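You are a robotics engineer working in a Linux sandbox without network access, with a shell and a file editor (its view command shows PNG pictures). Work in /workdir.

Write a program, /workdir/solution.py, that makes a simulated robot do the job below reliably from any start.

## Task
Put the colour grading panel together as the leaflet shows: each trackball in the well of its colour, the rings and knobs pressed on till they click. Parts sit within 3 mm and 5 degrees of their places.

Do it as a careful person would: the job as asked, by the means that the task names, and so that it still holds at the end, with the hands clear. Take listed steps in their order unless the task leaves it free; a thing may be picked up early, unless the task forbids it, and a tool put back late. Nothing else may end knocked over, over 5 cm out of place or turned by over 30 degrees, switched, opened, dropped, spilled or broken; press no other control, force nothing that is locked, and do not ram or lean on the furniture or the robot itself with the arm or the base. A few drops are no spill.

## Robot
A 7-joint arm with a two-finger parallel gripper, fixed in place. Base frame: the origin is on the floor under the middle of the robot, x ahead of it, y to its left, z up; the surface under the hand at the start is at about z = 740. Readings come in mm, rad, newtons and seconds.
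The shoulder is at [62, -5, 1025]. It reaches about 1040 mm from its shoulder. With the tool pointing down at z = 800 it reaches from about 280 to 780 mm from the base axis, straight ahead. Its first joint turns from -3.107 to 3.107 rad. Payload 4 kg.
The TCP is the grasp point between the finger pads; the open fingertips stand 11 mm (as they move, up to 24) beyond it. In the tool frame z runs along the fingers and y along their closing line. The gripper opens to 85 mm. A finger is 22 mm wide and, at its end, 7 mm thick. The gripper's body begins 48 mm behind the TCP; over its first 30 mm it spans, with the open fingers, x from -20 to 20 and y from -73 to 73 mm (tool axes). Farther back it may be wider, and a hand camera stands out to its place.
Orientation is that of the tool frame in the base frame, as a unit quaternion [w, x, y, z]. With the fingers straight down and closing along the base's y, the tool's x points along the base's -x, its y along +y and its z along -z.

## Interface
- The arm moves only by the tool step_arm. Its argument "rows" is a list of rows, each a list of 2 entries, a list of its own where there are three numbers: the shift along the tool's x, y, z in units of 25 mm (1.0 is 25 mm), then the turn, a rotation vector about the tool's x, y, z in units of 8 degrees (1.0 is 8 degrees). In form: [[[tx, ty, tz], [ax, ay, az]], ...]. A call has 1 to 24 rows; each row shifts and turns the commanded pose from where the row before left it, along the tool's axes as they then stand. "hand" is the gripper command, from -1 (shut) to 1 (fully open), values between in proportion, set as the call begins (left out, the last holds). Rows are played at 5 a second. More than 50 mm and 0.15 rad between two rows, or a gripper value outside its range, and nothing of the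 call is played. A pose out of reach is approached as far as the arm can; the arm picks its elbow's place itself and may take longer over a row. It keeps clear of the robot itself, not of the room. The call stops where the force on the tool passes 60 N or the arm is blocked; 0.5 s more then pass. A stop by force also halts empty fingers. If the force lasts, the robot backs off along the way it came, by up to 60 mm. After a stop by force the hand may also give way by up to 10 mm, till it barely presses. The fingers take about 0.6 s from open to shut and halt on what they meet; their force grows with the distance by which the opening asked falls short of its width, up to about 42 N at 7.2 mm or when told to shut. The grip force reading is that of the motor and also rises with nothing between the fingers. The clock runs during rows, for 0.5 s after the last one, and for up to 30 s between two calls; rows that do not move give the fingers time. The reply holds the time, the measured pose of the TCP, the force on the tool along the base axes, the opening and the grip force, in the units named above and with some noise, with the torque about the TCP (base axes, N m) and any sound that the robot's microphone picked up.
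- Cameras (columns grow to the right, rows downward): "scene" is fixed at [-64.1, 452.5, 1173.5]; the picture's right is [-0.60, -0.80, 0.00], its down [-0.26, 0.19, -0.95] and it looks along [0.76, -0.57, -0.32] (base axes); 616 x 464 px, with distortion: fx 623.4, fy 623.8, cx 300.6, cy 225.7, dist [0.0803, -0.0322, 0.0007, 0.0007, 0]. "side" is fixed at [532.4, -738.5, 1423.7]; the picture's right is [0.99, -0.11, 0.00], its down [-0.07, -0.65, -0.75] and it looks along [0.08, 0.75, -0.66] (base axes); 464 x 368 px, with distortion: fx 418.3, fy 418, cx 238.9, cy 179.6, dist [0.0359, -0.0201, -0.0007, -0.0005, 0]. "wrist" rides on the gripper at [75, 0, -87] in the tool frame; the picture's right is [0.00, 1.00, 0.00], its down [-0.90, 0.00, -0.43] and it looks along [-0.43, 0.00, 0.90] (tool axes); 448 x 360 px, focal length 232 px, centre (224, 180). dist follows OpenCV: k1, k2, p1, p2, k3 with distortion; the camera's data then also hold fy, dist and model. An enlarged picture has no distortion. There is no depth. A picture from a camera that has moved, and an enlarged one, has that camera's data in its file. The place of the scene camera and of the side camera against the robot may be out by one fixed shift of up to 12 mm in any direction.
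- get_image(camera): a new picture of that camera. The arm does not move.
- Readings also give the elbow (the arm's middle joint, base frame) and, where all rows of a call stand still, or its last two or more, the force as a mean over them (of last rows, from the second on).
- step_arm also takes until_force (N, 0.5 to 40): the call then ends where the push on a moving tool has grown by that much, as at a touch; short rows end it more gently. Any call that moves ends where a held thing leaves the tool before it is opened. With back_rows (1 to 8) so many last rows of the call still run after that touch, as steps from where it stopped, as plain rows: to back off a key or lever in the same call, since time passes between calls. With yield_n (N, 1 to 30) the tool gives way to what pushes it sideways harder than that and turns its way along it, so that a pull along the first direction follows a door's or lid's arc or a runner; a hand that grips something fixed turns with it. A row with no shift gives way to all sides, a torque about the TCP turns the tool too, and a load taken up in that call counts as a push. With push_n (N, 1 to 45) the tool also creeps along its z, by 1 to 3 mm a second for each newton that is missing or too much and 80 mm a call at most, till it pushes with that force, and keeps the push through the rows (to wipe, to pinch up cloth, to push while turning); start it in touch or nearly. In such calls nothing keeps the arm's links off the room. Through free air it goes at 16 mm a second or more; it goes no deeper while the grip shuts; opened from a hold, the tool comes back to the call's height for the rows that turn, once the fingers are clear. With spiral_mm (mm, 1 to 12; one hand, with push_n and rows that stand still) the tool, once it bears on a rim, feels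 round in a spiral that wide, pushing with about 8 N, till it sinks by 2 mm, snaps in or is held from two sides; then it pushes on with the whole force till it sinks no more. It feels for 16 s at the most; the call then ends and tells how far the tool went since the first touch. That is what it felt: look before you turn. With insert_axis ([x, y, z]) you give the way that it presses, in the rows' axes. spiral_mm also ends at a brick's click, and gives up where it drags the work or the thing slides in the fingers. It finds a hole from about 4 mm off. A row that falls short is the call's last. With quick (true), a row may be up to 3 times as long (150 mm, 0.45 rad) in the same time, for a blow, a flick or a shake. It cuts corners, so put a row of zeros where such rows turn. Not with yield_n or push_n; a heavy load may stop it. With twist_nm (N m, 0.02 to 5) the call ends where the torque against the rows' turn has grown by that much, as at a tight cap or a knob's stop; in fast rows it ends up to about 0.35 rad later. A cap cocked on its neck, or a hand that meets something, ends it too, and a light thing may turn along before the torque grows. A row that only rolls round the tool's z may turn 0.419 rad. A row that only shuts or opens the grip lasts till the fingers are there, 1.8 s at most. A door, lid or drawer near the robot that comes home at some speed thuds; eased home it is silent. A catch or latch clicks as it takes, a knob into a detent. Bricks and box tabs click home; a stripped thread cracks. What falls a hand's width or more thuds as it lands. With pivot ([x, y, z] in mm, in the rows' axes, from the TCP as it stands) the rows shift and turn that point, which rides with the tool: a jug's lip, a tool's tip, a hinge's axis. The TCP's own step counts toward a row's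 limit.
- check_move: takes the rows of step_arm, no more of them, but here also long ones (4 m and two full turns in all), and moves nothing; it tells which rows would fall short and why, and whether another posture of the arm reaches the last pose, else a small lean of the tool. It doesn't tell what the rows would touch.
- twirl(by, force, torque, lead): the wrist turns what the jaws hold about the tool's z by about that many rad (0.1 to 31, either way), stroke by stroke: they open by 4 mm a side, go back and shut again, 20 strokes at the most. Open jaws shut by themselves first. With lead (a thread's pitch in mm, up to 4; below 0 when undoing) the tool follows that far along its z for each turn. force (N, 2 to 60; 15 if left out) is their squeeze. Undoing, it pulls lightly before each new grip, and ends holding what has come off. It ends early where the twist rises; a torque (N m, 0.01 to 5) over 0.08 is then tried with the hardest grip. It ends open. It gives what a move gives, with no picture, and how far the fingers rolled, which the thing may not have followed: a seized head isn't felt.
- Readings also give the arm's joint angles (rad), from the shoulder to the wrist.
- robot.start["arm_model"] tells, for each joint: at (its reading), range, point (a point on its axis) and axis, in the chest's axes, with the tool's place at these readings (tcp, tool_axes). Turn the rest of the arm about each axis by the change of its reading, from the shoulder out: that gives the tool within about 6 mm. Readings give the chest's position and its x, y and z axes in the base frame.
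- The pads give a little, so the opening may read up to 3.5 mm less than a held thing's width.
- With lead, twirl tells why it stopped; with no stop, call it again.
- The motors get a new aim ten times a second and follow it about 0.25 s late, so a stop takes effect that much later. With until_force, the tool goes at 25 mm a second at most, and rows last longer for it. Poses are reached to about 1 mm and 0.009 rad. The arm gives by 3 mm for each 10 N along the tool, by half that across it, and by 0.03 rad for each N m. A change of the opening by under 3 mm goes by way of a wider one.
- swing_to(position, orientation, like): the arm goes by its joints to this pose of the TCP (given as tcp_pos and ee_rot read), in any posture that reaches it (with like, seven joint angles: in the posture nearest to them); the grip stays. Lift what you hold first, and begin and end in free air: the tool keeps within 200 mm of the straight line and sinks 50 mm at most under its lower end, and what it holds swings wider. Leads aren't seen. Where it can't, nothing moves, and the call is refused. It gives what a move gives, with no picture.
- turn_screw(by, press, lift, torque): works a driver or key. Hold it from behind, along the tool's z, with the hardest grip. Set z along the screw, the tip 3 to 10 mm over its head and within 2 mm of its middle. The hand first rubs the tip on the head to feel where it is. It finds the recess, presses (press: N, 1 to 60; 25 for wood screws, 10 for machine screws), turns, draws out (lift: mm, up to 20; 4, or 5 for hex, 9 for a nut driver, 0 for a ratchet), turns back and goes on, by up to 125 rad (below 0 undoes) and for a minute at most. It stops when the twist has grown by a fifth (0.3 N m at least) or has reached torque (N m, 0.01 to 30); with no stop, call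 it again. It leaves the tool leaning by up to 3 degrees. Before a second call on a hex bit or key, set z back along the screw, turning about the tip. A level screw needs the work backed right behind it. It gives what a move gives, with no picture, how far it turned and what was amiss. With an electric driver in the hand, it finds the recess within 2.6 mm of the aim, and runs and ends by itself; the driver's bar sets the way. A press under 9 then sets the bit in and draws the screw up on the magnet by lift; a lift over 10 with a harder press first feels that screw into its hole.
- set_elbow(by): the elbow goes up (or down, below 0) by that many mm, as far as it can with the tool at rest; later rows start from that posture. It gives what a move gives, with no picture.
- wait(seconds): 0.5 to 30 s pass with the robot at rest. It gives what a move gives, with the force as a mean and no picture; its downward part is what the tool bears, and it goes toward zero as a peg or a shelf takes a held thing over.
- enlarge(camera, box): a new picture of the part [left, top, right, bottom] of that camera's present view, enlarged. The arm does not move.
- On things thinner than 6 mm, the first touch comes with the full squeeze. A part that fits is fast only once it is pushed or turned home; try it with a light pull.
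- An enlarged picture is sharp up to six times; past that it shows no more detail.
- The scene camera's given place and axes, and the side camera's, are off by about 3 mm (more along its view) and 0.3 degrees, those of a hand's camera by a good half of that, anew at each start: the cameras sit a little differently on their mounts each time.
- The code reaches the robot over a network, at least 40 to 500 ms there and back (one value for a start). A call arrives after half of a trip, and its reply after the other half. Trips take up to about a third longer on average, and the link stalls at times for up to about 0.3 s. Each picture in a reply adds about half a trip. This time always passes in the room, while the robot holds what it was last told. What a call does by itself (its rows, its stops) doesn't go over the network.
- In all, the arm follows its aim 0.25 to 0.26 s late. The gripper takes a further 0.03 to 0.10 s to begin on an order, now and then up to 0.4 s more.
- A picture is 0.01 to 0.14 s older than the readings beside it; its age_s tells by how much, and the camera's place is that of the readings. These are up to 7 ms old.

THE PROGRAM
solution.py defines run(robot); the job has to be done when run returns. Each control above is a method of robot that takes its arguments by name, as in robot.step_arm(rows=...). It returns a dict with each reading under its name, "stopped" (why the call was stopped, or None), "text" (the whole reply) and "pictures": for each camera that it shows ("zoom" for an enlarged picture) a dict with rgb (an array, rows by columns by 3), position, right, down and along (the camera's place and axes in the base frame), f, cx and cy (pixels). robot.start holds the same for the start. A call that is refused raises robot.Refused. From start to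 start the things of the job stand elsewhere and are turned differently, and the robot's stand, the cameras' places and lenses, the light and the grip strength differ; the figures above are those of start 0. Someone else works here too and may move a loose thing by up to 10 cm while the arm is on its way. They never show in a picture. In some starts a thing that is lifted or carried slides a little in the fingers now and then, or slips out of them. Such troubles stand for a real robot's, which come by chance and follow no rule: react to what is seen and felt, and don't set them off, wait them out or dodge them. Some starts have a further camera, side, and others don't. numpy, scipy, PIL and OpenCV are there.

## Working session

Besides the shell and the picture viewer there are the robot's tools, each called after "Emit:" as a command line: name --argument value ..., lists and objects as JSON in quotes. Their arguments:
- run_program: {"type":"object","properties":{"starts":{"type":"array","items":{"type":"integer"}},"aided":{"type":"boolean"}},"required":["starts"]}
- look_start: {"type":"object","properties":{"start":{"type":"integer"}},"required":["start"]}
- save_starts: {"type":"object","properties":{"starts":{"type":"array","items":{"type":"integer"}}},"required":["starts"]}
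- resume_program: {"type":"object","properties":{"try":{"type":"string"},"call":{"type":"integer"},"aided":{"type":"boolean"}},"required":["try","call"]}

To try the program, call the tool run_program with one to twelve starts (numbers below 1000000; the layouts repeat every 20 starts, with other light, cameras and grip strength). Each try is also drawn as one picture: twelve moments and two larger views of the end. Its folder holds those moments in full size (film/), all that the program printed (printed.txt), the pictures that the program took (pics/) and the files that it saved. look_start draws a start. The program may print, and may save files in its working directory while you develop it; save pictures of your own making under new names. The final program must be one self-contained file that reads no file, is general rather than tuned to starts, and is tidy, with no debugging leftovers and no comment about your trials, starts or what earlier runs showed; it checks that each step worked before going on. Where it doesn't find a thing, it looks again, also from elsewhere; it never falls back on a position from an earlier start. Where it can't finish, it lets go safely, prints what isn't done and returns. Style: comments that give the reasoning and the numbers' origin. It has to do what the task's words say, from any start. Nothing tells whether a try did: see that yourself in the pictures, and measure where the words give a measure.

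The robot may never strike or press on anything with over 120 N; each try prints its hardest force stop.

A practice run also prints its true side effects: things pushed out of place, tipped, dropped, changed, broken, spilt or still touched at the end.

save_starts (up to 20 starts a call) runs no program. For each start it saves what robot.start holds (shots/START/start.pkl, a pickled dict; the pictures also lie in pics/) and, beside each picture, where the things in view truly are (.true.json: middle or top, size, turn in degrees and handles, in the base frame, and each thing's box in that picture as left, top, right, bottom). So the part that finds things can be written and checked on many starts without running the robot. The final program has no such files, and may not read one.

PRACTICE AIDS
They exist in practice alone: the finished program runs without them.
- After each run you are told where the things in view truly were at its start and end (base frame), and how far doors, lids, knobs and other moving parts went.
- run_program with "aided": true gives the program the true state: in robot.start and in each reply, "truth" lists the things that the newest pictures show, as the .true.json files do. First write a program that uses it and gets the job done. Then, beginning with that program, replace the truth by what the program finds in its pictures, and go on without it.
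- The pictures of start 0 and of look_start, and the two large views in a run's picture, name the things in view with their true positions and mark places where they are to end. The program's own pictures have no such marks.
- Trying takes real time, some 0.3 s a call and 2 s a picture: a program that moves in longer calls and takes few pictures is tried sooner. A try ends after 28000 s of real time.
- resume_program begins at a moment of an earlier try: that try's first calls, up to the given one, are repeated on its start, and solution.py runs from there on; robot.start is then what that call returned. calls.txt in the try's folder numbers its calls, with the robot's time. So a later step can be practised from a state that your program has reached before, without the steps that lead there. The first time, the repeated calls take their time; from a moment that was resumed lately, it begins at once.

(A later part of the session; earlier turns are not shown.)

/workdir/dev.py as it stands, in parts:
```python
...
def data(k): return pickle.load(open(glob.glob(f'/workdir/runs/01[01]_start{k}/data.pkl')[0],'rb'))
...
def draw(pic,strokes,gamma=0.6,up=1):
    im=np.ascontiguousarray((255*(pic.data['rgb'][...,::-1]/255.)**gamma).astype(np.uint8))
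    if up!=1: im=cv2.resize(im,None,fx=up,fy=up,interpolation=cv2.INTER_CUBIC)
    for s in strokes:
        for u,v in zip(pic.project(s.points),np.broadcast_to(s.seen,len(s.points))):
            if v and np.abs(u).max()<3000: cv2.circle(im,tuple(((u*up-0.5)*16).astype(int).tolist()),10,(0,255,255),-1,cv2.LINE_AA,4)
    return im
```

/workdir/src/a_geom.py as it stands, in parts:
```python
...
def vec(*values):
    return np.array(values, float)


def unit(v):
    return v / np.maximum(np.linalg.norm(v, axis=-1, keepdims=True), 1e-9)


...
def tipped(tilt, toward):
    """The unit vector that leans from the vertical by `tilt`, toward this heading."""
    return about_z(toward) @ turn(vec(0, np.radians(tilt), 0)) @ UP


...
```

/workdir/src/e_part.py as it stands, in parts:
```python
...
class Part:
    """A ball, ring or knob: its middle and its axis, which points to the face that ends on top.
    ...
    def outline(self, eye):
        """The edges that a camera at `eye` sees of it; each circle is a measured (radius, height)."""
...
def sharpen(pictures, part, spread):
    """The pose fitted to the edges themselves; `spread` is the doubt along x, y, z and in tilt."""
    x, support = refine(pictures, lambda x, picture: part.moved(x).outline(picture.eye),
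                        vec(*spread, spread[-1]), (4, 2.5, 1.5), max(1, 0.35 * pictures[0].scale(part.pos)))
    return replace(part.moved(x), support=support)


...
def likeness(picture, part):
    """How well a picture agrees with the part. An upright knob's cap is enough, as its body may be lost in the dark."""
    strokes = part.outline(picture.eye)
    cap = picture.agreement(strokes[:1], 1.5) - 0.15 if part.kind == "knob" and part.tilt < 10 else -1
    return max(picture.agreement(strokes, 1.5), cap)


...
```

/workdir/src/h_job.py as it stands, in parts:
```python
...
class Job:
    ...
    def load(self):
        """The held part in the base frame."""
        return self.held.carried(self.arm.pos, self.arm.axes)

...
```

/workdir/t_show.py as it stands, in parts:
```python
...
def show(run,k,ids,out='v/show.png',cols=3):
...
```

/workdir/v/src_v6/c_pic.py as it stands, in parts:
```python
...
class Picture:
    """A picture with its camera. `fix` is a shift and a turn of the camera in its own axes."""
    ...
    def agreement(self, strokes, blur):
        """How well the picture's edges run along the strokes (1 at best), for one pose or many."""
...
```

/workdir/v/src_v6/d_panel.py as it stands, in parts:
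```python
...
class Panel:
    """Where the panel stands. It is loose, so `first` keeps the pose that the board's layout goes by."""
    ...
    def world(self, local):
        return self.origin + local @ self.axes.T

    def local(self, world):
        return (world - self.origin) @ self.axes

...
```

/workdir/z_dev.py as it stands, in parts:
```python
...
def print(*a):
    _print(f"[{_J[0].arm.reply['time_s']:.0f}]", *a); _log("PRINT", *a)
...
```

Emit:
run_program --starts '[3,4,10,11,13,15,17,19]'

```text
start 3: the program ran to its end; ended at 417 s after 184 calls; force stops 0; side effects: none; picture: runs/024_start3/film.png
truly, at the start (base frame, mm): blue trackball middle [431.0, 170.0, 769.0], turned 107.0 degrees; green trackball middle [369.0, -16.0, 758.0], turned -118.0 degrees; red trackball middle [463.0, 23.0, 769.0], turned 10.0 degrees; trackball ring middle [667.0, -336.0, 758.0], turned -3.0 degrees; trackball ring middle [410.0, -241.0, 758.0], turned 88.0 degrees; trackball ring middle [541.0, -372.0, 757.0], turned -16.0 degrees; panel knob middle [698.0, -34.0, 749.0], turned -87.0 degrees; panel knob middle [429.0, -351.0, 760.0], turned -126.0 degrees; panel knob middle [549.0, 95.0, 760.0], turned -91.0 degrees; panel knob middle [598.0, -390.0, 750.0], turned -5.0 degrees; grading panel middle [585.0, -70.0, 771.0], turned -90.0 degrees; panel parts board middle [540.0, -70.0, 761.0], turned -90.0 degrees; yellow t-shirt middle [735.0, 510.0, 774.0]
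truly, at the end (base frame, mm): blue trackball middle [431.0, 170.0, 769.0], turned 107.0 degrees; green trackball middle [369.0, -16.0, 758.0], turned -118.0 degrees; red trackball middle [463.0, 23.0, 769.0], turned 10.0 degrees; trackball ring middle [667.0, -336.0, 758.0], turned -3.0 degrees; trackball ring middle [410.0, -241.0, 758.0], turned 88.0 degrees; trackball ring middle [541.0, -372.0, 757.0], turned -16.0 degrees; panel knob middle [627.0, -35.0, 790.0], turned -107.0 degrees; panel knob middle [627.0, -105.0, 790.0], turned -96.0 degrees; panel knob middle [627.0, 35.0, 790.0], turned -161.0 degrees; panel knob middle [627.0, -175.0, 790.0], turned 5.0 degrees; grading panel middle [585.0, -70.0, 771.0], turned -90.0 degrees; panel parts board middle [540.0, -70.0, 761.0], turned -90.0 degrees; grading panel leaflet middle [887.0, -114.0, 873.0], turned -90.0 degrees
[130] flipped 1
[414] Not done: blue ball, green ball, red ball, ring, ring, ring.

start 4: the program ran to its end; ended at 488 s after 244 calls; force stops 0; side effects: none; picture: runs/024_start4/film.png
truly, at the start (base frame, mm): blue trackball middle [777.0, 161.0, 769.0], turned -161.0 degrees; green trackball middle [569.0, 154.0, 769.0], turned -44.0 degrees; red trackball middle [475.0, 129.0, 758.0], turned -34.0 degrees; trackball ring middle [519.0, -206.0, 758.0], turned 133.0 degrees; trackball ring middle [647.0, -281.0, 758.0], turned -154.0 degrees; trackball ring middle [537.0, -92.0, 758.0], turned 156.0 degrees; panel knob middle [547.0, 213.0, 760.0], turned 42.0 degrees; panel knob middle [486.0, 37.0, 750.0], turned 94.0 degrees; panel knob middle [554.0, -298.0, 760.0], turned 170.0 degrees; panel knob middle [481.0, -295.0, 749.0], turned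 -23.0 degrees; panel parts board middle [640.0, -20.0, 761.0], turned -90.0 degrees; grading panel middle [685.0, -20.0, 771.0], turned -90.0 degrees
truly, at the end (base frame, mm): blue trackball middle [777.0, 161.0, 769.0], turned -161.0 degrees; green trackball middle [569.0, 154.0, 769.0], turned -44.0 degrees; red trackball middle [475.0, 129.0, 758.0], turned -34.0 degrees; trackball ring middle [519.0, -206.0, 758.0], turned 133.0 degrees; trackball ring middle [647.0, -281.0, 758.0], turned -154.0 degrees; trackball ring middle [537.0, -92.0, 758.0], turned 156.0 degrees; panel knob middle [727.0, 85.0, 790.0], turned 137.0 degrees; panel knob middle [727.0, -125.0, 790.0], turned 58.0 degrees; panel knob middle [727.0, 15.0, 790.0], turned -156.0 degrees; panel knob middle [727.0, -55.0, 790.0], turned -23.0 degrees; grading panel middle [685.0, -20.0, 771.0], turned -90.0 degrees; panel parts board middle [640.0, -20.0, 761.0], turned -90.0 degrees; grading panel leaflet middle [957.0, -35.0, 873.0], turned -82.0 degrees
[123] flipped 1
[198] Trying again: the knob slipped out.
[414] Trying again: the knob slipped out.
[450] Trying again: the knob slipped out.
[486] Not done: blue ball, green ball, red ball, ring, ring, ring.

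start 10: the program ran to its end; ended at 520 s after 227 calls; force stops 0; side effects: none; picture: runs/024_start10/film.png
truly, at the start (base frame, mm): blue trackball middle [712.0, -87.0, 758.0], turned -71.0 degrees; green trackball middle [667.0, 75.0, 769.0], turned -31.0 degrees; red trackball middle [402.0, -18.0, 769.0], turned 90.0 degrees; trackball ring middle [618.0, -424.0, 757.0], turned 141.0 degrees; trackball ring middle [380.0, -326.0, 753.0], turned 13.0 degrees; trackball ring middle [662.0, -328.0, 758.0], turned 173.0 degrees; panel knob middle [379.0, 52.0, 750.0], turned 89.0 degrees; panel knob middle [500.0, 56.0, 760.0], turned -118.0 degrees; panel knob middle [462.0, -273.0, 760.0], turned 80.0 degrees; panel knob middle [717.0, -34.0, 749.0], turned -33.0 degrees; panel parts board middle [540.0, -120.0, 761.0], turned -90.0 degrees; grading panel middle [585.0, -120.0, 771.0], turned -90.0 degrees
truly, at the end (base frame, mm): blue trackball middle [712.0, -87.0, 758.0], turned -71.0 degrees; green trackball middle [667.0, 75.0, 769.0], turned -31.0 degrees; red trackball middle [402.0, -18.0, 769.0], turned 90.0 degrees; trackball ring middle [618.0, -424.0, 757.0], turned 140.0 degrees; trackball ring middle [380.0, -326.0, 753.0], turned 13.0 degrees; trackball ring middle [662.0, -328.0, 758.0], turned 173.0 degrees; panel knob middle [627.0, -225.0, 790.0], turned 105.0 degrees; panel knob middle [627.0, -15.0, 790.0], turned -118.0 degrees; panel knob middle [627.0, -85.0, 790.0], turned 99.0 degrees; panel knob middle [627.0, -155.0, 790.0], turned 72.0 degrees; grading panel middle [585.0, -120.0, 771.0], turned -90.0 degrees; panel parts board middle [540.0, -120.0, 761.0], turned -90.0 degrees; grading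 panel leaflet middle [866.0, -146.0, 873.0], turned -95.0 degrees
[129] flipped 1
[154] Trying again: the knob slipped out.
[517] Not done: blue ball, green ball, red ball, ring, ring, ring.

start 11: the program ran to its end; ended at 365 s after 171 calls; force stops 0; side effects: none; picture: runs/024_start11/film.png
truly, at the start (base frame, mm): blue trackball middle [797.0, 206.0, 758.0], turned 175.0 degrees; green trackball middle [708.0, 299.0, 769.0], turned -99.0 degrees; red trackball middle [518.0, 310.0, 769.0], turned 65.0 degrees; trackball ring middle [546.0, -277.0, 756.0], turned 49.0 degrees; trackball ring middle [543.0, -175.0, 758.0], turned 45.0 degrees; trackball ring middle [723.0, -211.0, 758.0], turned -87.0 degrees; panel knob middle [507.0, 169.0, 760.0], turned -115.0 degrees; panel knob middle [465.0, 129.0, 749.0], turned 4.0 degrees; panel knob middle [480.0, -17.0, 749.0], turned -69.0 degrees; panel knob middle [472.0, 246.0, 750.0], turned -82.0 degrees; panel parts board middle [640.0, 30.0, 761.0], turned -90.0 degrees; grading panel middle [685.0, 30.0, 771.0], turned -90.0 degrees
truly, at the end (base frame, mm): blue trackball middle [797.0, 206.0, 758.0], turned 175.0 degrees; green trackball middle [708.0, 299.0, 769.0], turned -99.0 degrees; red trackball middle [518.0, 310.0, 769.0], turned 65.0 degrees; trackball ring middle [546.0, -277.0, 756.0], turned 49.0 degrees; trackball ring middle [543.0, -175.0, 758.0], turned 45.0 degrees; trackball ring middle [723.0, -211.0, 758.0], turned -87.0 degrees; panel knob middle [727.0, 135.0, 790.0], turned -126.0 degrees; panel knob middle [727.0, -5.0, 790.0], turned -15.0 degrees; panel knob middle [727.0, 65.0, 790.0], turned -60.0 degrees; panel knob middle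 [727.0, -75.0, 790.0], turned -165.0 degrees; grading panel middle [685.0, 30.0, 771.0], turned -90.0 degrees; panel parts board middle [640.0, 30.0, 761.0], turned -90.0 degrees; grading panel leaflet middle [975.0, -50.0, 873.0], turned -80.0 degrees
[126] flipped 1
[362] Not done: blue ball, green ball, red ball, ring, ring, ring.

start 13: the program ran to its end; ended at 381 s after 177 calls; force stops 0; side effects: none; picture: runs/024_start13/film.png
truly, at the start (base frame, mm): blue trackball middle [681.0, 199.0, 769.0], turned -178.0 degrees; green trackball middle [555.0, 80.0, 769.0], turned 149.0 degrees; red trackball middle [505.0, 242.0, 769.0], turned -48.0 degrees; trackball ring middle [523.0, -143.0, 758.0], turned 122.0 degrees; trackball ring middle [525.0, -49.0, 758.0], turned -50.0 degrees; trackball ring middle [714.0, -278.0, 755.0], turned -129.0 degrees; panel knob middle [514.0, -214.0, 760.0], turned 29.0 degrees; panel knob middle [532.0, 25.0, 760.0], turned -149.0 degrees; panel knob middle [815.0, 137.0, 749.0], turned -81.0 degrees; panel knob middle [476.0, 91.0, 750.0], turned -97.0 degrees; panel parts board middle [640.0, 30.0, 761.0], turned -90.0 degrees; grading panel middle [685.0, 30.0, 771.0], turned -90.0 degrees
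truly, at the end (base frame, mm): blue trackball middle [681.0, 199.0, 769.0], turned -178.0 degrees; green trackball middle [555.0, 80.0, 769.0], turned 149.0 degrees; red trackball middle [505.0, 242.0, 769.0], turned -48.0 degrees; trackball ring middle [523.0, -143.0, 758.0], turned 122.0 degrees; trackball ring middle [525.0, -49.0, 758.0], turned -50.0 degrees; trackball ring middle [714.0, -278.0, 755.0], turned -129.0 degrees; panel knob middle [727.0, -5.0, 790.0], turned 60.0 degrees; panel knob middle [727.0, 65.0, 790.0], turned -137.0 degrees; panel knob middle [727.0, 135.0, 790.0], turned -70.0 degrees; panel knob middle [727.0, -75.0, 790.0], turned 136.0 degrees; grading panel middle [685.0, 30.0, 771.0], turned -90.0 degrees; panel parts board middle [640.0, 30.0, 761.0], turned -90.0 degrees; grading panel leaflet middle [981.0, 48.0, 873.0], turned -98.0 degrees
[127] flipped 1
[377] Not done: blue ball, green ball, red ball, ring, ring, ring.

start 15: the program ran to its end; ended at 362 s after 184 calls; force stops 0; side effects: none; picture: runs/024_start15/film.png
truly, at the start (base frame, mm): blue trackball middle [512.0, -109.0, 769.0], turned -22.0 degrees; green trackball middle [420.0, -40.0, 758.0], turned -85.0 degrees; red trackball middle [567.0, 244.0, 769.0], turned -75.0 degrees; trackball ring middle [480.0, -301.0, 758.0], turned 83.0 degrees; trackball ring middle [497.0, -208.0, 758.0], turned -100.0 degrees; trackball ring middle [673.0, -327.0, 756.0], turned 128.0 degrees; panel knob middle [559.0, -222.0, 760.0], turned -47.0 degrees; panel knob middle [727.0, 221.0, 760.0], turned 23.0 degrees; panel knob middle [437.0, -128.0, 749.0], turned 80.0 degrees; panel knob middle [429.0, 64.0, 750.0], turned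 -93.0 degrees; grading panel middle [635.0, -20.0, 771.0], turned -90.0 degrees; panel parts board middle [590.0, -20.0, 761.0], turned -90.0 degrees; grading panel leaflet middle [917.0, -88.0, 873.0], turned -87.0 degrees
truly, at the end (base frame, mm): blue trackball middle [512.0, -109.0, 769.0], turned -22.0 degrees; green trackball middle [420.0, -40.0, 758.0], turned -85.0 degrees; red trackball middle [567.0, 244.0, 769.0], turned -75.0 degrees; trackball ring middle [480.0, -301.0, 758.0], turned 83.0 degrees; trackball ring middle [497.0, -208.0, 758.0], turned -100.0 degrees; trackball ring middle [673.0, -327.0, 756.0], turned 128.0 degrees; panel knob middle [677.0, 15.0, 790.0], turned -27.0 degrees; panel knob middle [677.0, 85.0, 790.0], turned 34.0 degrees; panel knob middle [677.0, -55.0, 790.0], turned 79.0 degrees; panel knob middle [677.0, -125.0, 790.0], turned -45.0 degrees; grading panel middle [635.0, -20.0, 771.0], turned -90.0 degrees; panel parts board middle [590.0, -20.0, 761.0], turned -90.0 degrees; grading panel leaflet middle [917.0, -88.0, 873.0], turned -87.0 degrees
[119] flipped 1
[360] Not done: blue ball, green ball, red ball, ring, ring, ring.

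start 17: the program ran to its end; ended at 342 s after 182 calls; force stops 0; side effects: none; picture: runs/024_start17/film.png
truly, at the start (base frame, mm): blue trackball middle [547.0, 76.0, 769.0], turned -120.0 degrees; green trackball middle [676.0, 103.0, 769.0], turned -14.0 degrees; red trackball middle [478.0, 123.0, 769.0], turned -2.0 degrees; trackball ring middle [513.0, -408.0, 758.0], turned 89.0 degrees; trackball ring middle [446.0, -320.0, 757.0], turned 50.0 degrees; trackball ring middle [745.0, -384.0, 754.0], turned 33.0 degrees; panel knob middle [471.0, 68.0, 760.0], turned 3.0 degrees; panel knob middle [755.0, -9.0, 749.0], turned 70.0 degrees; panel knob middle [425.0, -204.0, 749.0], turned 0.0 degrees; panel knob middle [431.0, -112.0, 750.0], turned -82.0 degrees; panel parts board middle [590.0, -170.0, 761.0], turned -90.0 degrees; grading panel middle [635.0, -170.0, 771.0], turned -90.0 degrees
truly, at the end (base frame, mm): blue trackball middle [547.0, 76.0, 769.0], turned -120.0 degrees; green trackball middle [676.0, 103.0, 769.0], turned -14.0 degrees; red trackball middle [478.0, 123.0, 769.0], turned -2.0 degrees; trackball ring middle [513.0, -408.0, 758.0], turned 89.0 degrees; trackball ring middle [446.0, -320.0, 757.0], turned 50.0 degrees; trackball ring middle [745.0, -384.0, 754.0], turned 33.0 degrees; panel knob middle [677.0, -205.0, 790.0], turned -17.0 degrees; panel knob middle [677.0, -65.0, 790.0], turned 61.0 degrees; panel knob middle [677.0, -135.0, 790.0], turned 10.0 degrees; panel knob middle [677.0, -275.0, 790.0], turned 51.0 degrees; grading panel middle [635.0, -170.0, 771.0], turned -90.0 degrees; panel parts board middle [590.0, -170.0, 761.0], turned -90.0 degrees; grading panel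 leaflet middle [923.0, -273.0, 873.0], turned -90.0 degrees
[115] flipped 1
[340] Not done: blue ball, green ball, red ball, ring, ring, ring.

start 19: the program ran to its end; ended at 330 s after 173 calls; force stops 0; side effects: none; picture: runs/024_start19/film.png
truly, at the start (base frame, mm): blue trackball middle [713.0, 177.0, 769.0], turned -137.0 degrees; green trackball middle [806.0, 117.0, 758.0], turned 22.0 degrees; red trackball middle [513.0, 83.0, 769.0], turned 174.0 degrees; trackball ring middle [534.0, -354.0, 758.0], turned -27.0 degrees; trackball ring middle [717.0, -280.0, 758.0], turned 175.0 degrees; trackball ring middle [537.0, -160.0, 758.0], turned 54.0 degrees; panel knob middle [749.0, 135.0, 760.0], turned -136.0 degrees; panel knob middle [474.0, -31.0, 750.0], turned -82.0 degrees; panel knob middle [826.0, -2.0, 749.0], turned 104.0 degrees; panel knob middle [481.0, 131.0, 749.0], turned -115.0 degrees; panel parts board middle [640.0, -70.0, 761.0], turned -90.0 degrees; grading panel middle [685.0, -70.0, 771.0], turned -90.0 degrees
truly, at the end (base frame, mm): blue trackball middle [713.0, 177.0, 769.0], turned -137.0 degrees; green trackball middle [806.0, 117.0, 758.0], turned 22.0 degrees; red trackball middle [513.0, 83.0, 769.0], turned 174.0 degrees; trackball ring middle [534.0, -354.0, 758.0], turned -27.0 degrees; trackball ring middle [717.0, -280.0, 758.0], turned 175.0 degrees; trackball ring middle [537.0, -160.0, 758.0], turned 54.0 degrees; panel knob middle [727.0, 35.0, 790.0], turned -136.0 degrees; panel knob middle [727.0, -175.0, 790.0], turned -146.0 degrees; panel knob middle [727.0, -35.0, 790.0], turned 104.0 degrees; panel knob middle [727.0, -105.0, 790.0], turned -115.0 degrees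; grading panel middle [685.0, -70.0, 771.0], turned -90.0 degrees; panel parts board middle [640.0, -70.0, 761.0], turned -90.0 degrees; grading panel leaflet middle [963.0, -155.0, 873.0], turned -87.0 degrees
[112] flipped 1
[329] Not done: blue ball, green ball, red ball, ring, ring, ring.
```

```bash
cd /workdir && for k in 10 4; do echo == $k; grep -v "^  #" runs/024_start$k/log.txt | grep -v "^track\|^load\|^ -> held\|^let_go" | cut -c1-170 | tail -62; done
```

```text
== 10
plan 2.5 held[-3.   0.  20.9] lean20.0 roll0.0 s0.00 slack 7 slide [0. 0. 0.] pick [127.8  86.3  -9.8] goal knob[ 42.  105.   11.5] t0 h0 s0.00 3.5s
press_on
search_near
loose blue ball[126.2  32.7 -21. ] t0 h0 s0.73; green ball[ 82.3 195.8 -10. ] t0 h0 s0.68; red ball[-183.1  103.2  -10. ] t0 h0 s0.69; ring[  32.8 -303.8  -22.2] t21 h-90
PRINT Trying again: the knob slipped out.
recover
plan 0.0 held[ 0.   0.  19.4] lean0.0 roll0.0 s0.00 slack 7 slide [0. 0. 0.] pick [-84.7 176.1  -0.1] goal knob[ 42.  105.   11.5] t0 h0 s0.00 0.8s
look_at knob[-84.7 176.1 -19.5] t0 h148 s0.94
 -> knob[-84.9 176.3 -19.5] t0 h124 s0.99
plan 0.0 held[ 0.   0.  19.4] lean0.0 roll0.0 s0.00 slack 7 slide [0. 0. 0.] pick [-84.9 176.3  -0.1] goal knob[ 42.  105.   11.5] t0 h0 s0.00 0.5s
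press_on
===== fit knob[42.  35.  11.5] t0 h0 s0.00
plan 0.0 held[ 0.   0.  19.4] lean0.0 roll0.0 s0.00 slack 7 slide [0. 0. 0.] pick [-123.  -152.8   -0.1] goal knob[42.  35.  11.5] t0 h0 s0.00 0.4s
look_at knob[-123.  -152.8  -19.5] t0 h-157 s0.92
 -> knob[-123.1 -152.7  -19.5] t0 h163 s0.99
plan 0.0 held[ 0.   0.  19.4] lean0.0 roll0.0 s0.00 slack 7 slide [0. 0. 0.] pick [-123.1 -152.7   -0.1] goal knob[42.  35.  11.5] t0 h0 s0.00 0.5s
press_on
===== fit knob[ 42.  -35.   11.5] t0 h0 s0.00
look_at knob[152.6  69.6 -28.8] t90 h112 s0.93
 -> knob[153.4  68.6 -28.8] t90 h-69 s0.70
plan 5.8 held[ 6.   0.  22.4] lean110.0 roll0.0 s0.00 slack 7 slide [0. 0. 0.] pick [148.6  81.   -9.8] goal knob[ -26.8 -198.1  -17.8] t90 h13 s0.70 24.7s
look_at knob[153.4  68.6 -28.8] t90 h-69 s0.70
 -> knob[153.4  68.6 -28.8] t90 h-69 s0.70
set_down
look_at knob[ -27.4 -197.7  -17.8] t90 h13 s0.70
 -> knob[ -27.6 -197.6  -17.8] t90 h14 s0.70
plan 2.2 held[-6.   0.  20.9] lean80.0 roll0.0 s0.00 slack 7 slide [0. 0. 0.] pick [ -18.3 -195.2    1.7] goal knob[ -26.8 -198.1  -16.5] t20 h0 s0.70 3.4s
look_at knob[ -27.6 -197.6  -17.8] t90 h14 s0.70
 -> knob[ -27.6 -197.6  -17.8] t90 h14 s0.70
set_down
plan 0.0 held[ 0.   0.  19.4] lean0.0 roll0.0 s0.00 slack 7 slide [0. 0. 0.] pick [ -26.1 -198.1   -0.1] goal knob[ 42.  -35.   11.5] t0 h0 s0.00 0.2s
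look_at knob[ -26.1 -198.1  -19.5] t0 h0 s0.70
 -> knob[ -28.9 -200.4  -19.5] t0 h131 s0.99
plan 0.0 held[ 0.   0.  19.4] lean0.0 roll0.0 s0.00 slack 7 slide [0. 0. 0.] pick [ -28.9 -200.4   -0.1] goal knob[ 42.  -35.   11.5] t0 h0 s0.00 0.3s
press_on
===== fit knob[  42.  -105.    11.5] t0 h0 s0.00
loose blue ball[126.1  32.6 -21. ] t0 h0 s0.73; green ball[ 82.1 195.6 -10. ] t0 h0 s0.68; red ball[-183.2  102.9  -10. ] t0 h0 s0.69; ring[  32.9 -303.9  -22.2] t21 h-90
look_at knob[ -68.8 -201.8  -19.5] t180 h2 s0.93
 -> knob[ -68.7 -201.8  -19.5] t180 h-173 s0.84
plan 1.9 held[-3.   0.  20.9] lean170.0 roll0.0 s0.00 slack 7 slide [0. 0. 0.] pick [ -63.  -205.1    0.6] goal knob[ -99.  -198.2  -15.5] t110 h54 s0.84 13.6s
look_at knob[ -68.7 -201.8  -19.5] t180 h-173 s0.84
 -> knob[ -68.7 -201.8  -19.5] t180 h-173 s0.84
set_down
look_at knob[ -97.9 -197.8  -17.8] t90 h54 s0.84
 -> knob[ -98.1 -205.2  -17.8] t90 h55 s0.77
plan 2.4 held[-3.   0.  20.9] lean80.0 roll0.0 s0.00 slack 7 slide [0. 0. 0.] pick [ -94.3 -199.8    2.3] goal knob[ -99.  -198.2  -16.5] t20 h0 s0.77 5.1s
look_at knob[ -98.1 -205.2  -17.8] t90 h55 s0.77
 -> knob[ -98.1 -205.2  -17.8] t90 h55 s0.77
set_down
plan 0.0 held[ 0.   0.  19.4] lean0.0 roll0.0 s0.00 slack 7 slide [0. 0. 0.] pick [ -98.5 -198.1   -0.1] goal knob[  42.  -105.    11.5] t0 h0 s0.00 0.3s
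look_at knob[ -98.5 -198.1  -19.5] t0 h0 s0.77
 -> knob[-101.4 -201.5  -19.5] t0 h24 s0.99
plan 0.0 held[ 0.   0.  19.4] lean0.0 roll0.0 s0.00 slack 7 slide [0. 0. 0.] pick [-101.4 -201.5   -0.1] goal knob[  42.  -105.    11.5] t0 h0 s0.00 0.2s
look_at knob[-101.4 -201.5  -19.5] t0 h24 s0.99
 -> knob[-101.4 -201.3  -19.5] t0 h62 s0.99
plan 0.0 held[ 0.   0.  19.4] lean0.0 roll0.0 s0.00 slack 7 slide [0. 0. 0.] pick [-101.4 -201.3   -0.1] goal knob[  42.  -105.    11.5] t0 h0 s0.00 0.2s
press_on
is_home True
is_home True
is_home True
is_home True
PRINT Not done: blue ball, green ball, red ball, ring, ring, ring.
== 4
recover
plan 0.0 held[ 0.   0.  19.4] lean0.0 roll0.0 s0.00 slack 7 slide [0. 0. 0.] pick [-74.8  70.8  27.9] goal knob[ 42.  105.   11.5] t0 h0 s0.00 0.4s
look_at knob[-74.8  70.8   8.5] t0 h55 s0.88
 -> knob[-74.4  70.8   8.5] t0 h177 s0.90
plan 0.0 held[ 0.   0.  19.4] lean0.0 roll0.0 s0.00 slack 7 slide [0. 0. 0.] pick [-74.4  70.8  27.9] goal knob[ 42.  105.   11.5] t0 h0 s0.00 0.2s
press_on
===== fit knob[42.  35.  11.5] t0 h0 s0.00
plan 0.0 held[ 0.   0.  19.4] lean0.0 roll0.0 s0.00 slack 7 slide [0. 0. 0.] pick [-131.1 -278.2   -0.1] goal knob[42.  35.  11.5] t0 h0 s0.00 0.6s
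look_at knob[-131.1 -278.2  -19.5] t0 h-74 s0.99
 -> knob[-131.3 -278.2  -19.5] t0 h142 s0.99
plan 0.0 held[ 0.   0.  19.4] lean0.0 roll0.0 s0.00 slack 7 slide [0. 0. 0.] pick [-131.3 -278.2   -0.1] goal knob[42.  35.  11.5] t0 h0 s0.00 0.2s
press_on
===== fit knob[ 42.  -35.   11.5] t0 h0 s0.00
plan 0.2 held[ 0.   0.  19.4] lean0.0 roll0.0 s0.00 slack 7 slide [0. 0. 0.] pick [-204.3 -275.1  -11.1] goal knob[ 42.  -35.   11.5] t0 h0 s0.00 0.8s
look_at knob[-204.3 -275.1  -30.5] t0 h-22 s0.99
 -> knob[-204.2 -274.9  -30.5] t0 h-176 s0.99
plan 0.2 held[ 0.   0.  19.4] lean0.0 roll0.0 s0.00 slack 7 slide [0. 0. 0.] pick [-204.2 -274.9  -11.1] goal knob[ 42.  -35.   11.5] t0 h0 s0.00 0.5s
press_on
===== fit knob[  42.  -105.    11.5] t0 h0 s0.00
look_at knob[  44.7 -197.8  -17.8] t90 h28 s0.77
 -> knob[  39.9 -201.6  -17.8] t90 h-151 s0.70
plan 2.4 held[-3.   0.  20.9] lean-65.0 roll0.0 s0.00 slack 7 slide [0. 0. 0.] pick [  34.5 -204.5    2.4] goal knob[-135.2   17.9  -15.2] t35 h0 s0.70 6.8s
look_at knob[  39.9 -201.6  -17.8] t90 h-151 s0.70
 -> knob[  39.9 -201.6  -17.8] t90 h-151 s0.70
set_down
plan 0.0 held[ 0.   0.  19.4] lean0.0 roll0.0 s0.00 slack 7 slide [0. 0. 0.] pick [-134.    18.2   -0.1] goal knob[  42.  -105.    11.5] t0 h0 s0.00 0.2s
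look_at knob[-134.    18.2  -19.5] t0 h-180 s0.70
 -> knob[-125.4   18.3  -19.5] t180 h175 s0.80
plan 1.9 held[ 0.   0.  22.4] lean160.0 roll0.0 s0.00 slack 7 slide [0. 0. 0.] pick [-117.7   18.3    1.6] goal knob[  44.6 -198.3  -15.5] t110 h27 s0.80 11.0s
look_at knob[-125.4   18.3  -19.5] t180 h175 s0.80
 -> knob[-125.4   18.3  -19.5] t180 h175 s0.80
set_down
look_at knob[  46.3 -198.5  -17.8] t90 h28 s0.80
 -> knob[  41.1 -194.7  -17.8] t90 h30 s0.66
plan 2.4 held[-3.   0.  20.9] lean90.0 roll0.0 s0.00 slack 7 slide [0. 0. 0.] pick [  41.9 -190.1    2.8] goal knob[  44.6 -198.3  -15.2] t35 h0 s0.66 2.6s
look_at knob[  41.1 -194.7  -17.8] t90 h30 s0.66
 -> knob[  41.1 -194.7  -17.8] t90 h30 s0.66
set_down
search_near
loose blue ball[ 92.1 181.4 -10. ] t0 h0 s0.84; green ball[-116.1  174.2  -10. ] t0 h0 s0.77; red ball[-209.9  149.1  -21. ] t0 h0 s0.80; ring[ -38.5 -261.4  -21.2] t0 h1
PRINT Trying again: the knob slipped out.
recover
look_at knob[  42.7 -196.9  -16.8] t97 h29 s0.89
 -> knob[  42.8 -197.1  -16.8] t97 h30 s0.78
plan 2.4 held[-3.   0.  20.9] lean90.0 roll0.0 s0.00 slack 7 slide [0. 0. 0.] pick [  45.8 -191.2    3.2] goal knob[  45.1 -198.2  -15.2] t35 h0 s0.78 1.8s
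look_at knob[  42.8 -197.1  -16.8] t97 h30 s0.78
 -> knob[  42.8 -197.1  -16.8] t97 h30 s0.78
set_down
search_near
loose blue ball[ 91.9 181.6 -10. ] t0 h0 s0.84; green ball[-116.4  174.1  -10. ] t0 h0 s0.77; red ball[-210.1  148.7  -21. ] t0 h0 s0.80; ring[ -37.9 -261.4  -21.2] t0 h1
PRINT Trying again: the knob slipped out.
recover
plan 0.6 held[-6.   0.  19.4] lean10.0 roll0.0 s0.00 slack 7 slide [0. 0. 0.] pick [  62.3 -214.5    0.7] goal knob[  42.  -105.    11.5] t0 h0 s0.00 0.4s
look_at knob[  59.9 -213.7  -19.5] t0 h-99 s0.99
 -> knob[  59.8 -213.6  -19.5] t0 h146 s0.99
plan 0.6 held[-6.   0.  19.4] lean10.0 roll0.0 s0.00 slack 7 slide [0. 0. 0.] pick [  62.2 -214.5    0.7] goal knob[  42.  -105.    11.5] t0 h0 s0.00 0.4s
press_on
is_home True
is_home True
is_home True
is_home True
PRINT Not done: blue ball, green ball, red ball, ring, ring, ring.
```

```bash
cd /workdir && grep -v "^  #" runs/024_start4/log.txt | grep -v "^track\|^load\|^ -> held\|^let_go" | cut -c1-170 | head -34; grep -n "h-151\|39.9 -201.6" -B8 runs/024_start4/log.txt | cut -c1-150 | head -30
```

```text
spot (np.float32(1.0073355), Panel(origin=array([687.1, -16.5, 779. ]), yaw=0, first=None))
loose blue ball[ 92.1 181.7 -10. ] t0 h0 s0.84; green ball[-116.1  174.3  -10. ] t0 h0 s0.77; red ball[-209.9  149.1  -21. ] t0 h0 s0.80; ring[ -38.  -261.2  -21.2] t0 h1
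panel [685.2 -19.6 780.6] 0.02 offset [0.3 1.2 0. ] fix [ 1.4  0.1 -2.2] [-0.2  0.2 -0.1]
look_at knob[-197.6   56.7  -28.8] t90 h4 s0.95
 -> knob[-198.9   56.8  -30.4] t93 h-176 s0.60
plan 4.9 held[ 6.   0.  20.9] lean55.0 roll0.0 s0.00 slack 7 slide [0. 0. 0.] pick [-193.1   57.2   -9.5] goal knob[-135.    54.   -15.2] t35 h0 s0.60 13.1s
look_at knob[-198.9   56.8  -30.4] t87 h4 s0.60
 -> knob[-199.    56.7  -30.2] t93 h-175 s0.63
plan 4.8 held[ 3.   0.  20.9] lean65.0 roll0.0 s0.00 slack 7 slide [0. 0. 0.] pick [-193.8   57.1   -9.7] goal knob[-135.    54.   -15.2] t35 h0 s0.63 18.6s
set_down
FLIPPED knob[-134.6   55.1  -19.5] t0 h-0 s0.63
PRINT flipped 1
===== fit knob[ 42.  105.   11.5] t0 h0 s0.00
plan 0.0 held[ 0.   0.  19.4] lean0.0 roll0.0 s0.00 slack 7 slide [0. 0. 0.] pick [-134.6   55.1   -0.1] goal knob[ 42.  105.   11.5] t0 h0 s0.00 0.4s
look_at knob[-134.6   55.1  -19.5] t0 h-0 s0.63
 -> knob[-142.8   60.5  -19.5] t180 h160 s0.77
plan 1.9 held[ 0.   0.  22.4] lean160.0 roll0.0 s0.00 slack 7 slide [0. 0. 0.] pick [-135.3   61.8    1.6] goal knob[  45.  -198.   -15.5] t110 h27 s0.77 15.9s
look_at knob[-142.8   60.5  -19.5] t180 h160 s0.77
 -> knob[-142.8   60.5  -19.5] t180 h160 s0.77
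set_down
plan 0.4 held[ 0.   0.  19.4] lean0.0 roll0.0 s0.00 slack 7 slide [0. 0. 0.] pick [-137.9  232.8   -0.1] goal knob[ 42.  105.   11.5] t0 h0 s0.00 0.7s
detour [-54.2  13.4  57.4]
look_at knob[-137.9  232.8  -19.5] t0 h-116 s0.96
 -> knob[-138.   232.7  -19.5] t0 h125 s0.99
plan 0.4 held[ 0.   0.  19.4] lean0.0 roll0.0 s0.00 slack 7 slide [0. 0. 0.] pick [-138.   232.7   -0.1] goal knob[ 42.  105.   11.5] t0 h0 s0.00 0.7s
press_on
search_near
loose blue ball[ 92.1 181.7 -10. ] t0 h0 s0.84; green ball[-116.1  174.3  -10. ] t0 h0 s0.77; red ball[-209.9  149.1  -21. ] t0 h0 s0.80; ring[ -38.  -261.2  -21.2] t0 h1
PRINT Trying again: the knob slipped out.
recover
plan 0.0 held[ 0.   0.  19.4] lean0.0 roll0.0 s0.00 slack 7 slide [0. 0. 0.] pick [-74.8  70.8  27.9] goal knob[ 42.  105.   11.5] t0 h0 s0.00 0.4s
look_at knob[-74.8  70.8   8.5] t0 h55 s0.88
 -> knob[-74.4  70.8   8.5] t0 h177 s0.90
plan 0.0 held[ 0.   0.  19.4] lean0.0 roll0.0 s0.00 slack 7 slide [0. 0. 0.] pick [-74.4  70.8  27.9] goal knob[ 42.  105.   11.5] t0 h0 s0.00 0.2s
201-===== fit knob[  42.  -105.    11.5] t0 h0 s0.00
202-  #138 t296 step_ 5 {'hand': 1.0} [  -7.2 -182.    73.6] y-18 l10 F[-0.4  0.4 -0.5] w85.1  
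203-look_at knob[  44.7 -197.8  -17.8] t90 h28 s0.77
204-  #139 pic 33
205-  #140 t300 step_ 8 {'hand': 1.0} [  25.5 -164.7   64.9] y-63 l0 F[ 0.1 -0.5 -0.8] w85.1  
206-  #141 pic 34
207-  #142 t304 step_ 13 {'hand': 1.0} [   6.3 -217.    65.5] y27 l0 F[ 0.2 -0.3 -0.5] w85.1  
208-  #143 pic 35
209: -> knob[  39.9 -201.6  -17.8] t90 h-151 s0.70
210-plan 2.4 held[-3.   0.  20.9] lean-65.0 roll0.0 s0.00 slack 7 slide [0. 0. 0.] pick [  34.5 -204.5    2.4] goal knob[-135.2   17.9  -15.2] t35 h0 
211-  #144 t312 step_ 5 {'hand': -0.19} [  36.2 -205.1   60. ] y29 l25 F[ 0.7  0.3 -0.2] w34.8  
212:look_at knob[  39.9 -201.6  -17.8] t90 h-151 s0.70
213-  #145 pic 36
214: -> knob[  39.9 -201.6  -17.8] t90 h-151 s0.70
```

```bash
cd /workdir && cat > t_end.py <<'E'
from dev import *
D=pickle.load(open('runs/024_start4/data.pkl','rb')); panel=Panel(*D['panel']); fix=D['fix']
ps=[Picture(D['pics'][i]['pic'],fix) for i in (34,35,33)]
rows=[]
for h in (29,-151):
    part=Part('knob',panel.world(vec(40.5,-201,-17.8)),tipped(90,h))
    r=sharpen(ps,part,(3,3,1e-3,1e-5))
    print(h,panel.local(r.pos),r.support,[round(float(likeness(p,r)),2) for p in ps],[round(float(r.axis@unit(p.eye-r.pos)),2) for p in ps])
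    for p in ps: print('   ',[ (int(np.sum(s.seen)),round(float(p.agreement([s],1.5)),2)) for s in r.outline(p.eye)])
    rows.append(np.hstack([cv2.resize(draw(p,r.outline(p.eye),0.6,2),(560,450),interpolation=cv2.INTER_AREA) for p in ps]))
cv2.imwrite('v/show.png',np.vstack(rows))
E
python t_end.py; cat src/c_pic.py
```

```text
29 [  41.53 -200.77  -17.8 ] 0.6706586826347305 [0.68, 0.72, 0.56] [-0.0, 0.21, 0.03]
    [(0, 0.0), (0, 0.0), (20, 0.14), (20, 0.97), (16, 0.98)]
    [(0, 0.0), (0, 0.0), (21, 0.35), (19, 0.95), (16, 0.93)]
    [(0, 0.0), (0, 0.0), (20, -0.18), (19, 0.98), (16, 0.99)]
-151 [  40.39 -201.3   -17.8 ] 0.7317073170731707 [0.67, 0.74, 0.56] [-0.0, -0.22, -0.04]
    [(0, 0.0), (0, 0.0), (19, 0.99), (19, 0.1), (16, 0.97)]
    [(0, 0.0), (0, 0.0), (19, 0.98), (21, 0.36), (16, 0.96)]
    [(0, 0.0), (0, 0.0), (19, 0.99), (19, -0.23), (16, 0.99)]


# ---------------------------------------------------------------- pictures

# A run of edge points of a model. `image` names what shows the edge best; `sign` is 1 where that
# image rises toward `outward`, -1 where it falls and 0 where it may do either (bare metal).
Stroke = namedtuple("Stroke", "image sign points outward along seen")


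class Picture:
    """A picture with its camera. `fix` is a shift and a turn of the camera in its own axes."""

    def __init__(self, data, fix):
        self.data = data
        self.size = vec(*data["rgb"].shape[1::-1])
        self.given_axes = turn(turn_of(np.stack([data["right"], data["down"], data["along"]], 1)))
        self.hidden = np.zeros(data["rgb"].shape[:2], np.float32)
        self.fields = {}
        self.adjust(fix)

    def adjust(self, fix):
        self.eye = self.data["position"] + self.given_axes @ fix[:3]
        self.axes = self.given_axes @ turn(fix[3:])

    @cached_property
    def images(self):
        """Log colour, which turns light and shade into offsets, and what is derived from it.

        The 10 keeps the grain of black in check. A tint is the lead of one channel over both others.
        """
        log = np.log(self.data["rgb"].astype(np.float32) + 10)
        log -= np.median((log - log.mean(2, keepdims=True))[::4, ::4], axis=(0, 1))
        tints = {name: log[..., i] - np.delete(log, i, 2).max(2) for i, name in enumerate(COLOURS)}
        return {"colour": log, "grey": log.mean(2), "vivid": log.max(2) - log.min(2), **tints}

    def project(self, points):
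        seen = (points - self.eye) @ self.axes
        return self.data["f"] * seen[..., :2] / np.maximum(seen[..., 2:], 1.0) + [self.data["cx"], self.data["cy"]]

    def scale(self, point):
        """Pixels per mm at this point."""
        return self.data["f"] / max((point - self.eye) @ self.axes[:, 2], 1.0)

    @staticmethod
    def sample(image, pixels):
        grid = (pixels.reshape(-1, pixels.shape[-2], 2) - 0.5).astype(np.float32)
        values = cv2.remap(image, grid, None, cv2.INTER_LINEAR, borderMode=cv2.BORDER_REPLICATE)
        return values.reshape(pixels.shape[:-1] + image.shape[2:])

    def shows(self, pixels):
        """Which pixels lie inside the picture and are not hidden."""
        inside = ((pixels > 2) & (pixels < self.size - 2)).all(-1)
        return inside & (self.sample(self.hidden, pixels) < 0.5)

    def hide(self, solids):
        """Mark what these convex solids, each given by points on it, cover."""
        for points in solids:
            hull = cv2.convexHull(np.clip(self.project(points), -9000, 9000).astype(np.int32))
            cv2.fillConvexPoly(self.hidden, hull, 1.0)

    def flatten(self, name, grid):
        """An image as seen from straight above on a level grid of points, and where that is valid."""
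        pixels = self.project(grid)
        coarse = np.linalg.norm(grid[0, 1] - grid[0, 0]) * self.scale(grid.mean((0, 1)))
        image = cv2.GaussianBlur(self.images[name], (0, 0), 0.4 * np.clip(coarse, 1, 8))
        return self.sample(image, pixels), self.shows(pixels)

    def normals(self, stroke):
        """The pixels of a stroke, and the unit normals there that point to its outward side."""
        pixels = self.project(stroke.points)
        normal = unit(self.project(stroke.points + 0.1 * stroke.along) - pixels)[..., ::-1] * [1, -1]
        side = dot(self.project(stroke.points + 0.1 * stroke.outward) - pixels, normal)
        return pixels, normal * np.where(side < 0, -1, 1)[..., None]

    def agreement(self, strokes, blur):
        """How well the picture's edges run along the strokes (1 at best), for one pose or many."""
        total = count = 0
        for stroke in strokes:
            key = stroke.image, blur
            if key not in self.fields:
                self.fields[key] = directions(self.images[stroke.image], blur, FAINT[stroke.image] / blur)
            pixels, normal = self.normals(stroke)
            gx, gy, cos2, sin2 = np.moveaxis(self.sample(self.fields[key], pixels), -1, 0)
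            nx, ny = np.moveaxis(normal, -1, 0)
            fit = stroke.sign * (gx * nx + gy * ny) if stroke.sign else cos2 * (nx**2 - ny**2) + 2 * sin2 * nx * ny
            # What is out of sight counts as a poor match, so that half a thing cannot win.
            total = total + (stroke.seen * np.where(self.shows(pixels), fit, 0.25)).sum(-1)
            count = count + stroke.seen.sum(-1)
        return total / np.maximum(count, 1)

    def edges(self, stroke, reach):
        """The strongest edge within `reach` px across the stroke: pixels, normals and weights."""
        pixels, normals = self.normals(stroke)
        steps = np.arange(-np.ceil(reach) - 1, np.ceil(reach) + 1.1, 0.5)
        lines = pixels[:, None] + steps[:, None] * normals[:, None]
        along = normals[:, None, ::-1] * [1, -1]
        values = sum(self.sample(self.images[stroke.image], lines + k * along) for k in (-1, 0, 1)) / 3
        slope = ndimage.gaussian_filter1d(values.reshape(*lines.shape[:2], -1), 1.6, 1, 1, mode="nearest")
        slope = stroke.sign * slope.mean(2) if stroke.sign else np.sqrt((slope ** 2).mean(2))
        peak = (slope[:, 1:-1] > slope[:, :-2]) & (slope[:, 1:-1] >= slope[:, 2:])
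        best = 1 + np.argmax(peak * slope[:, 1:-1] * np.exp(-0.5 * (steps[1:-1] / reach) ** 2), 1)
        low, mid, high = (slope[np.arange(len(best)), best + k] for k in (-1, 0, 1))
        # A parabola through the three samples at the peak places the edge between them.
        offset = steps[best] + 0.25 * np.clip((high - low) / np.maximum(2 * mid - low - high, 1e-9), -1, 1)
        found = pixels + offset[:, None] * normals
        weight = np.clip(mid / FAINT[stroke.image] - 0.2, 0, 1) * peak.any(1)
        return found, normals, weight * stroke.seen * self.shows(found)


# The slope per pixel under which an edge counts as faint. Bare metal can all but match the board,
# so "colour" is set just over the grain; black plastic and paint always stand out well.
FAINT = {"colour": 0.012, "grey": 0.04, "vivid": 0.03, **dict.fromkeys(COLOURS, 0.04)}


def directions(image, blur, faint):
    """Per pixel the direction of the slope, and that direction doubled, which drops its sign."""
    smooth = cv2.GaussianBlur(image, (0, 0), blur).reshape(*image.shape[:2], -1)
    gy, gx = np.gradient(smooth, axis=(0, 1))
    power = (gx ** 2 + gy ** 2).mean(2) + faint ** 2
    return np.stack([gx.mean(2) / np.sqrt(power), gy.mean(2) / np.sqrt(power),
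                     (gx ** 2 - gy ** 2).mean(2) / power, (2 * gx * gy).mean(2) / power], -1).astype(np.float32)


def refine(pictures, outline, spread, reaches, near=1.0):
    """Fit a model to the edges near it. outline(x, picture) gives its strokes; x starts at zero.

    `spread` is how far each entry of x may plausibly go. Returns x and the share of the
    outline that then lies within `near` px of an edge.
    """
    def misses(x):
        return np.concatenate([dot(picture.project(stroke.points) - found, normals)
                               for picture, seen in zip(pictures, edges)
                               for stroke, (found, normals, _) in zip(outline(x, picture), seen)])

    x = np.zeros(len(spread))
    for reach in reaches:
        edges = [[picture.edges(stroke, reach) for stroke in outline(x, picture)] for picture in pictures]
        weights = np.concatenate([weight for seen in edges for _, _, weight in seen])
        miss = misses(x)
        slopes = np.stack([(misses(x + 1e-3 * step) - miss) / 1e-3 for step in np.diag(spread)], 1)
        move = np.zeros(len(x))
        # Least squares with ever narrower Cauchy weights, so that stray edges lose their say.
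        for width in reach * vec(1, 0.5, 0.3, 0.2, 0.2):
            trust = weights / (1 + ((miss + slopes @ move) / width) ** 2)
            move = -np.linalg.solve(slopes.T * trust @ slopes + np.eye(len(x)), slopes.T * trust @ miss + x / spread)
        x = x + move * spread
    shown = sum((stroke.seen & picture.shows(picture.project(stroke.points))).sum()
                for picture in pictures for stroke in outline(x, picture))
    return x, ((np.abs(misses(x)) < near) & (weights > 0.2)).sum() / max(shown, 20)


def level_grid(centre, half, cell):
    """Points on a level square around `centre`; the first index runs along x, the second along y."""
    ticks = np.arange(-half, half + cell / 2, cell)
    return centre + np.stack([*np.meshgrid(ticks, ticks, indexing="ij"), np.zeros((len(ticks),) * 2)], -1)


def peaks(score, floor, apart, most):
    """Indices of the highest local maxima above `floor`, best first."""
    found = np.argwhere((score == ndimage.maximum_filter(score, apart)) & (score > floor))
    return [tuple(i) for i in sorted(found, key=lambda i: -score[tuple(i)])[:most]]
```

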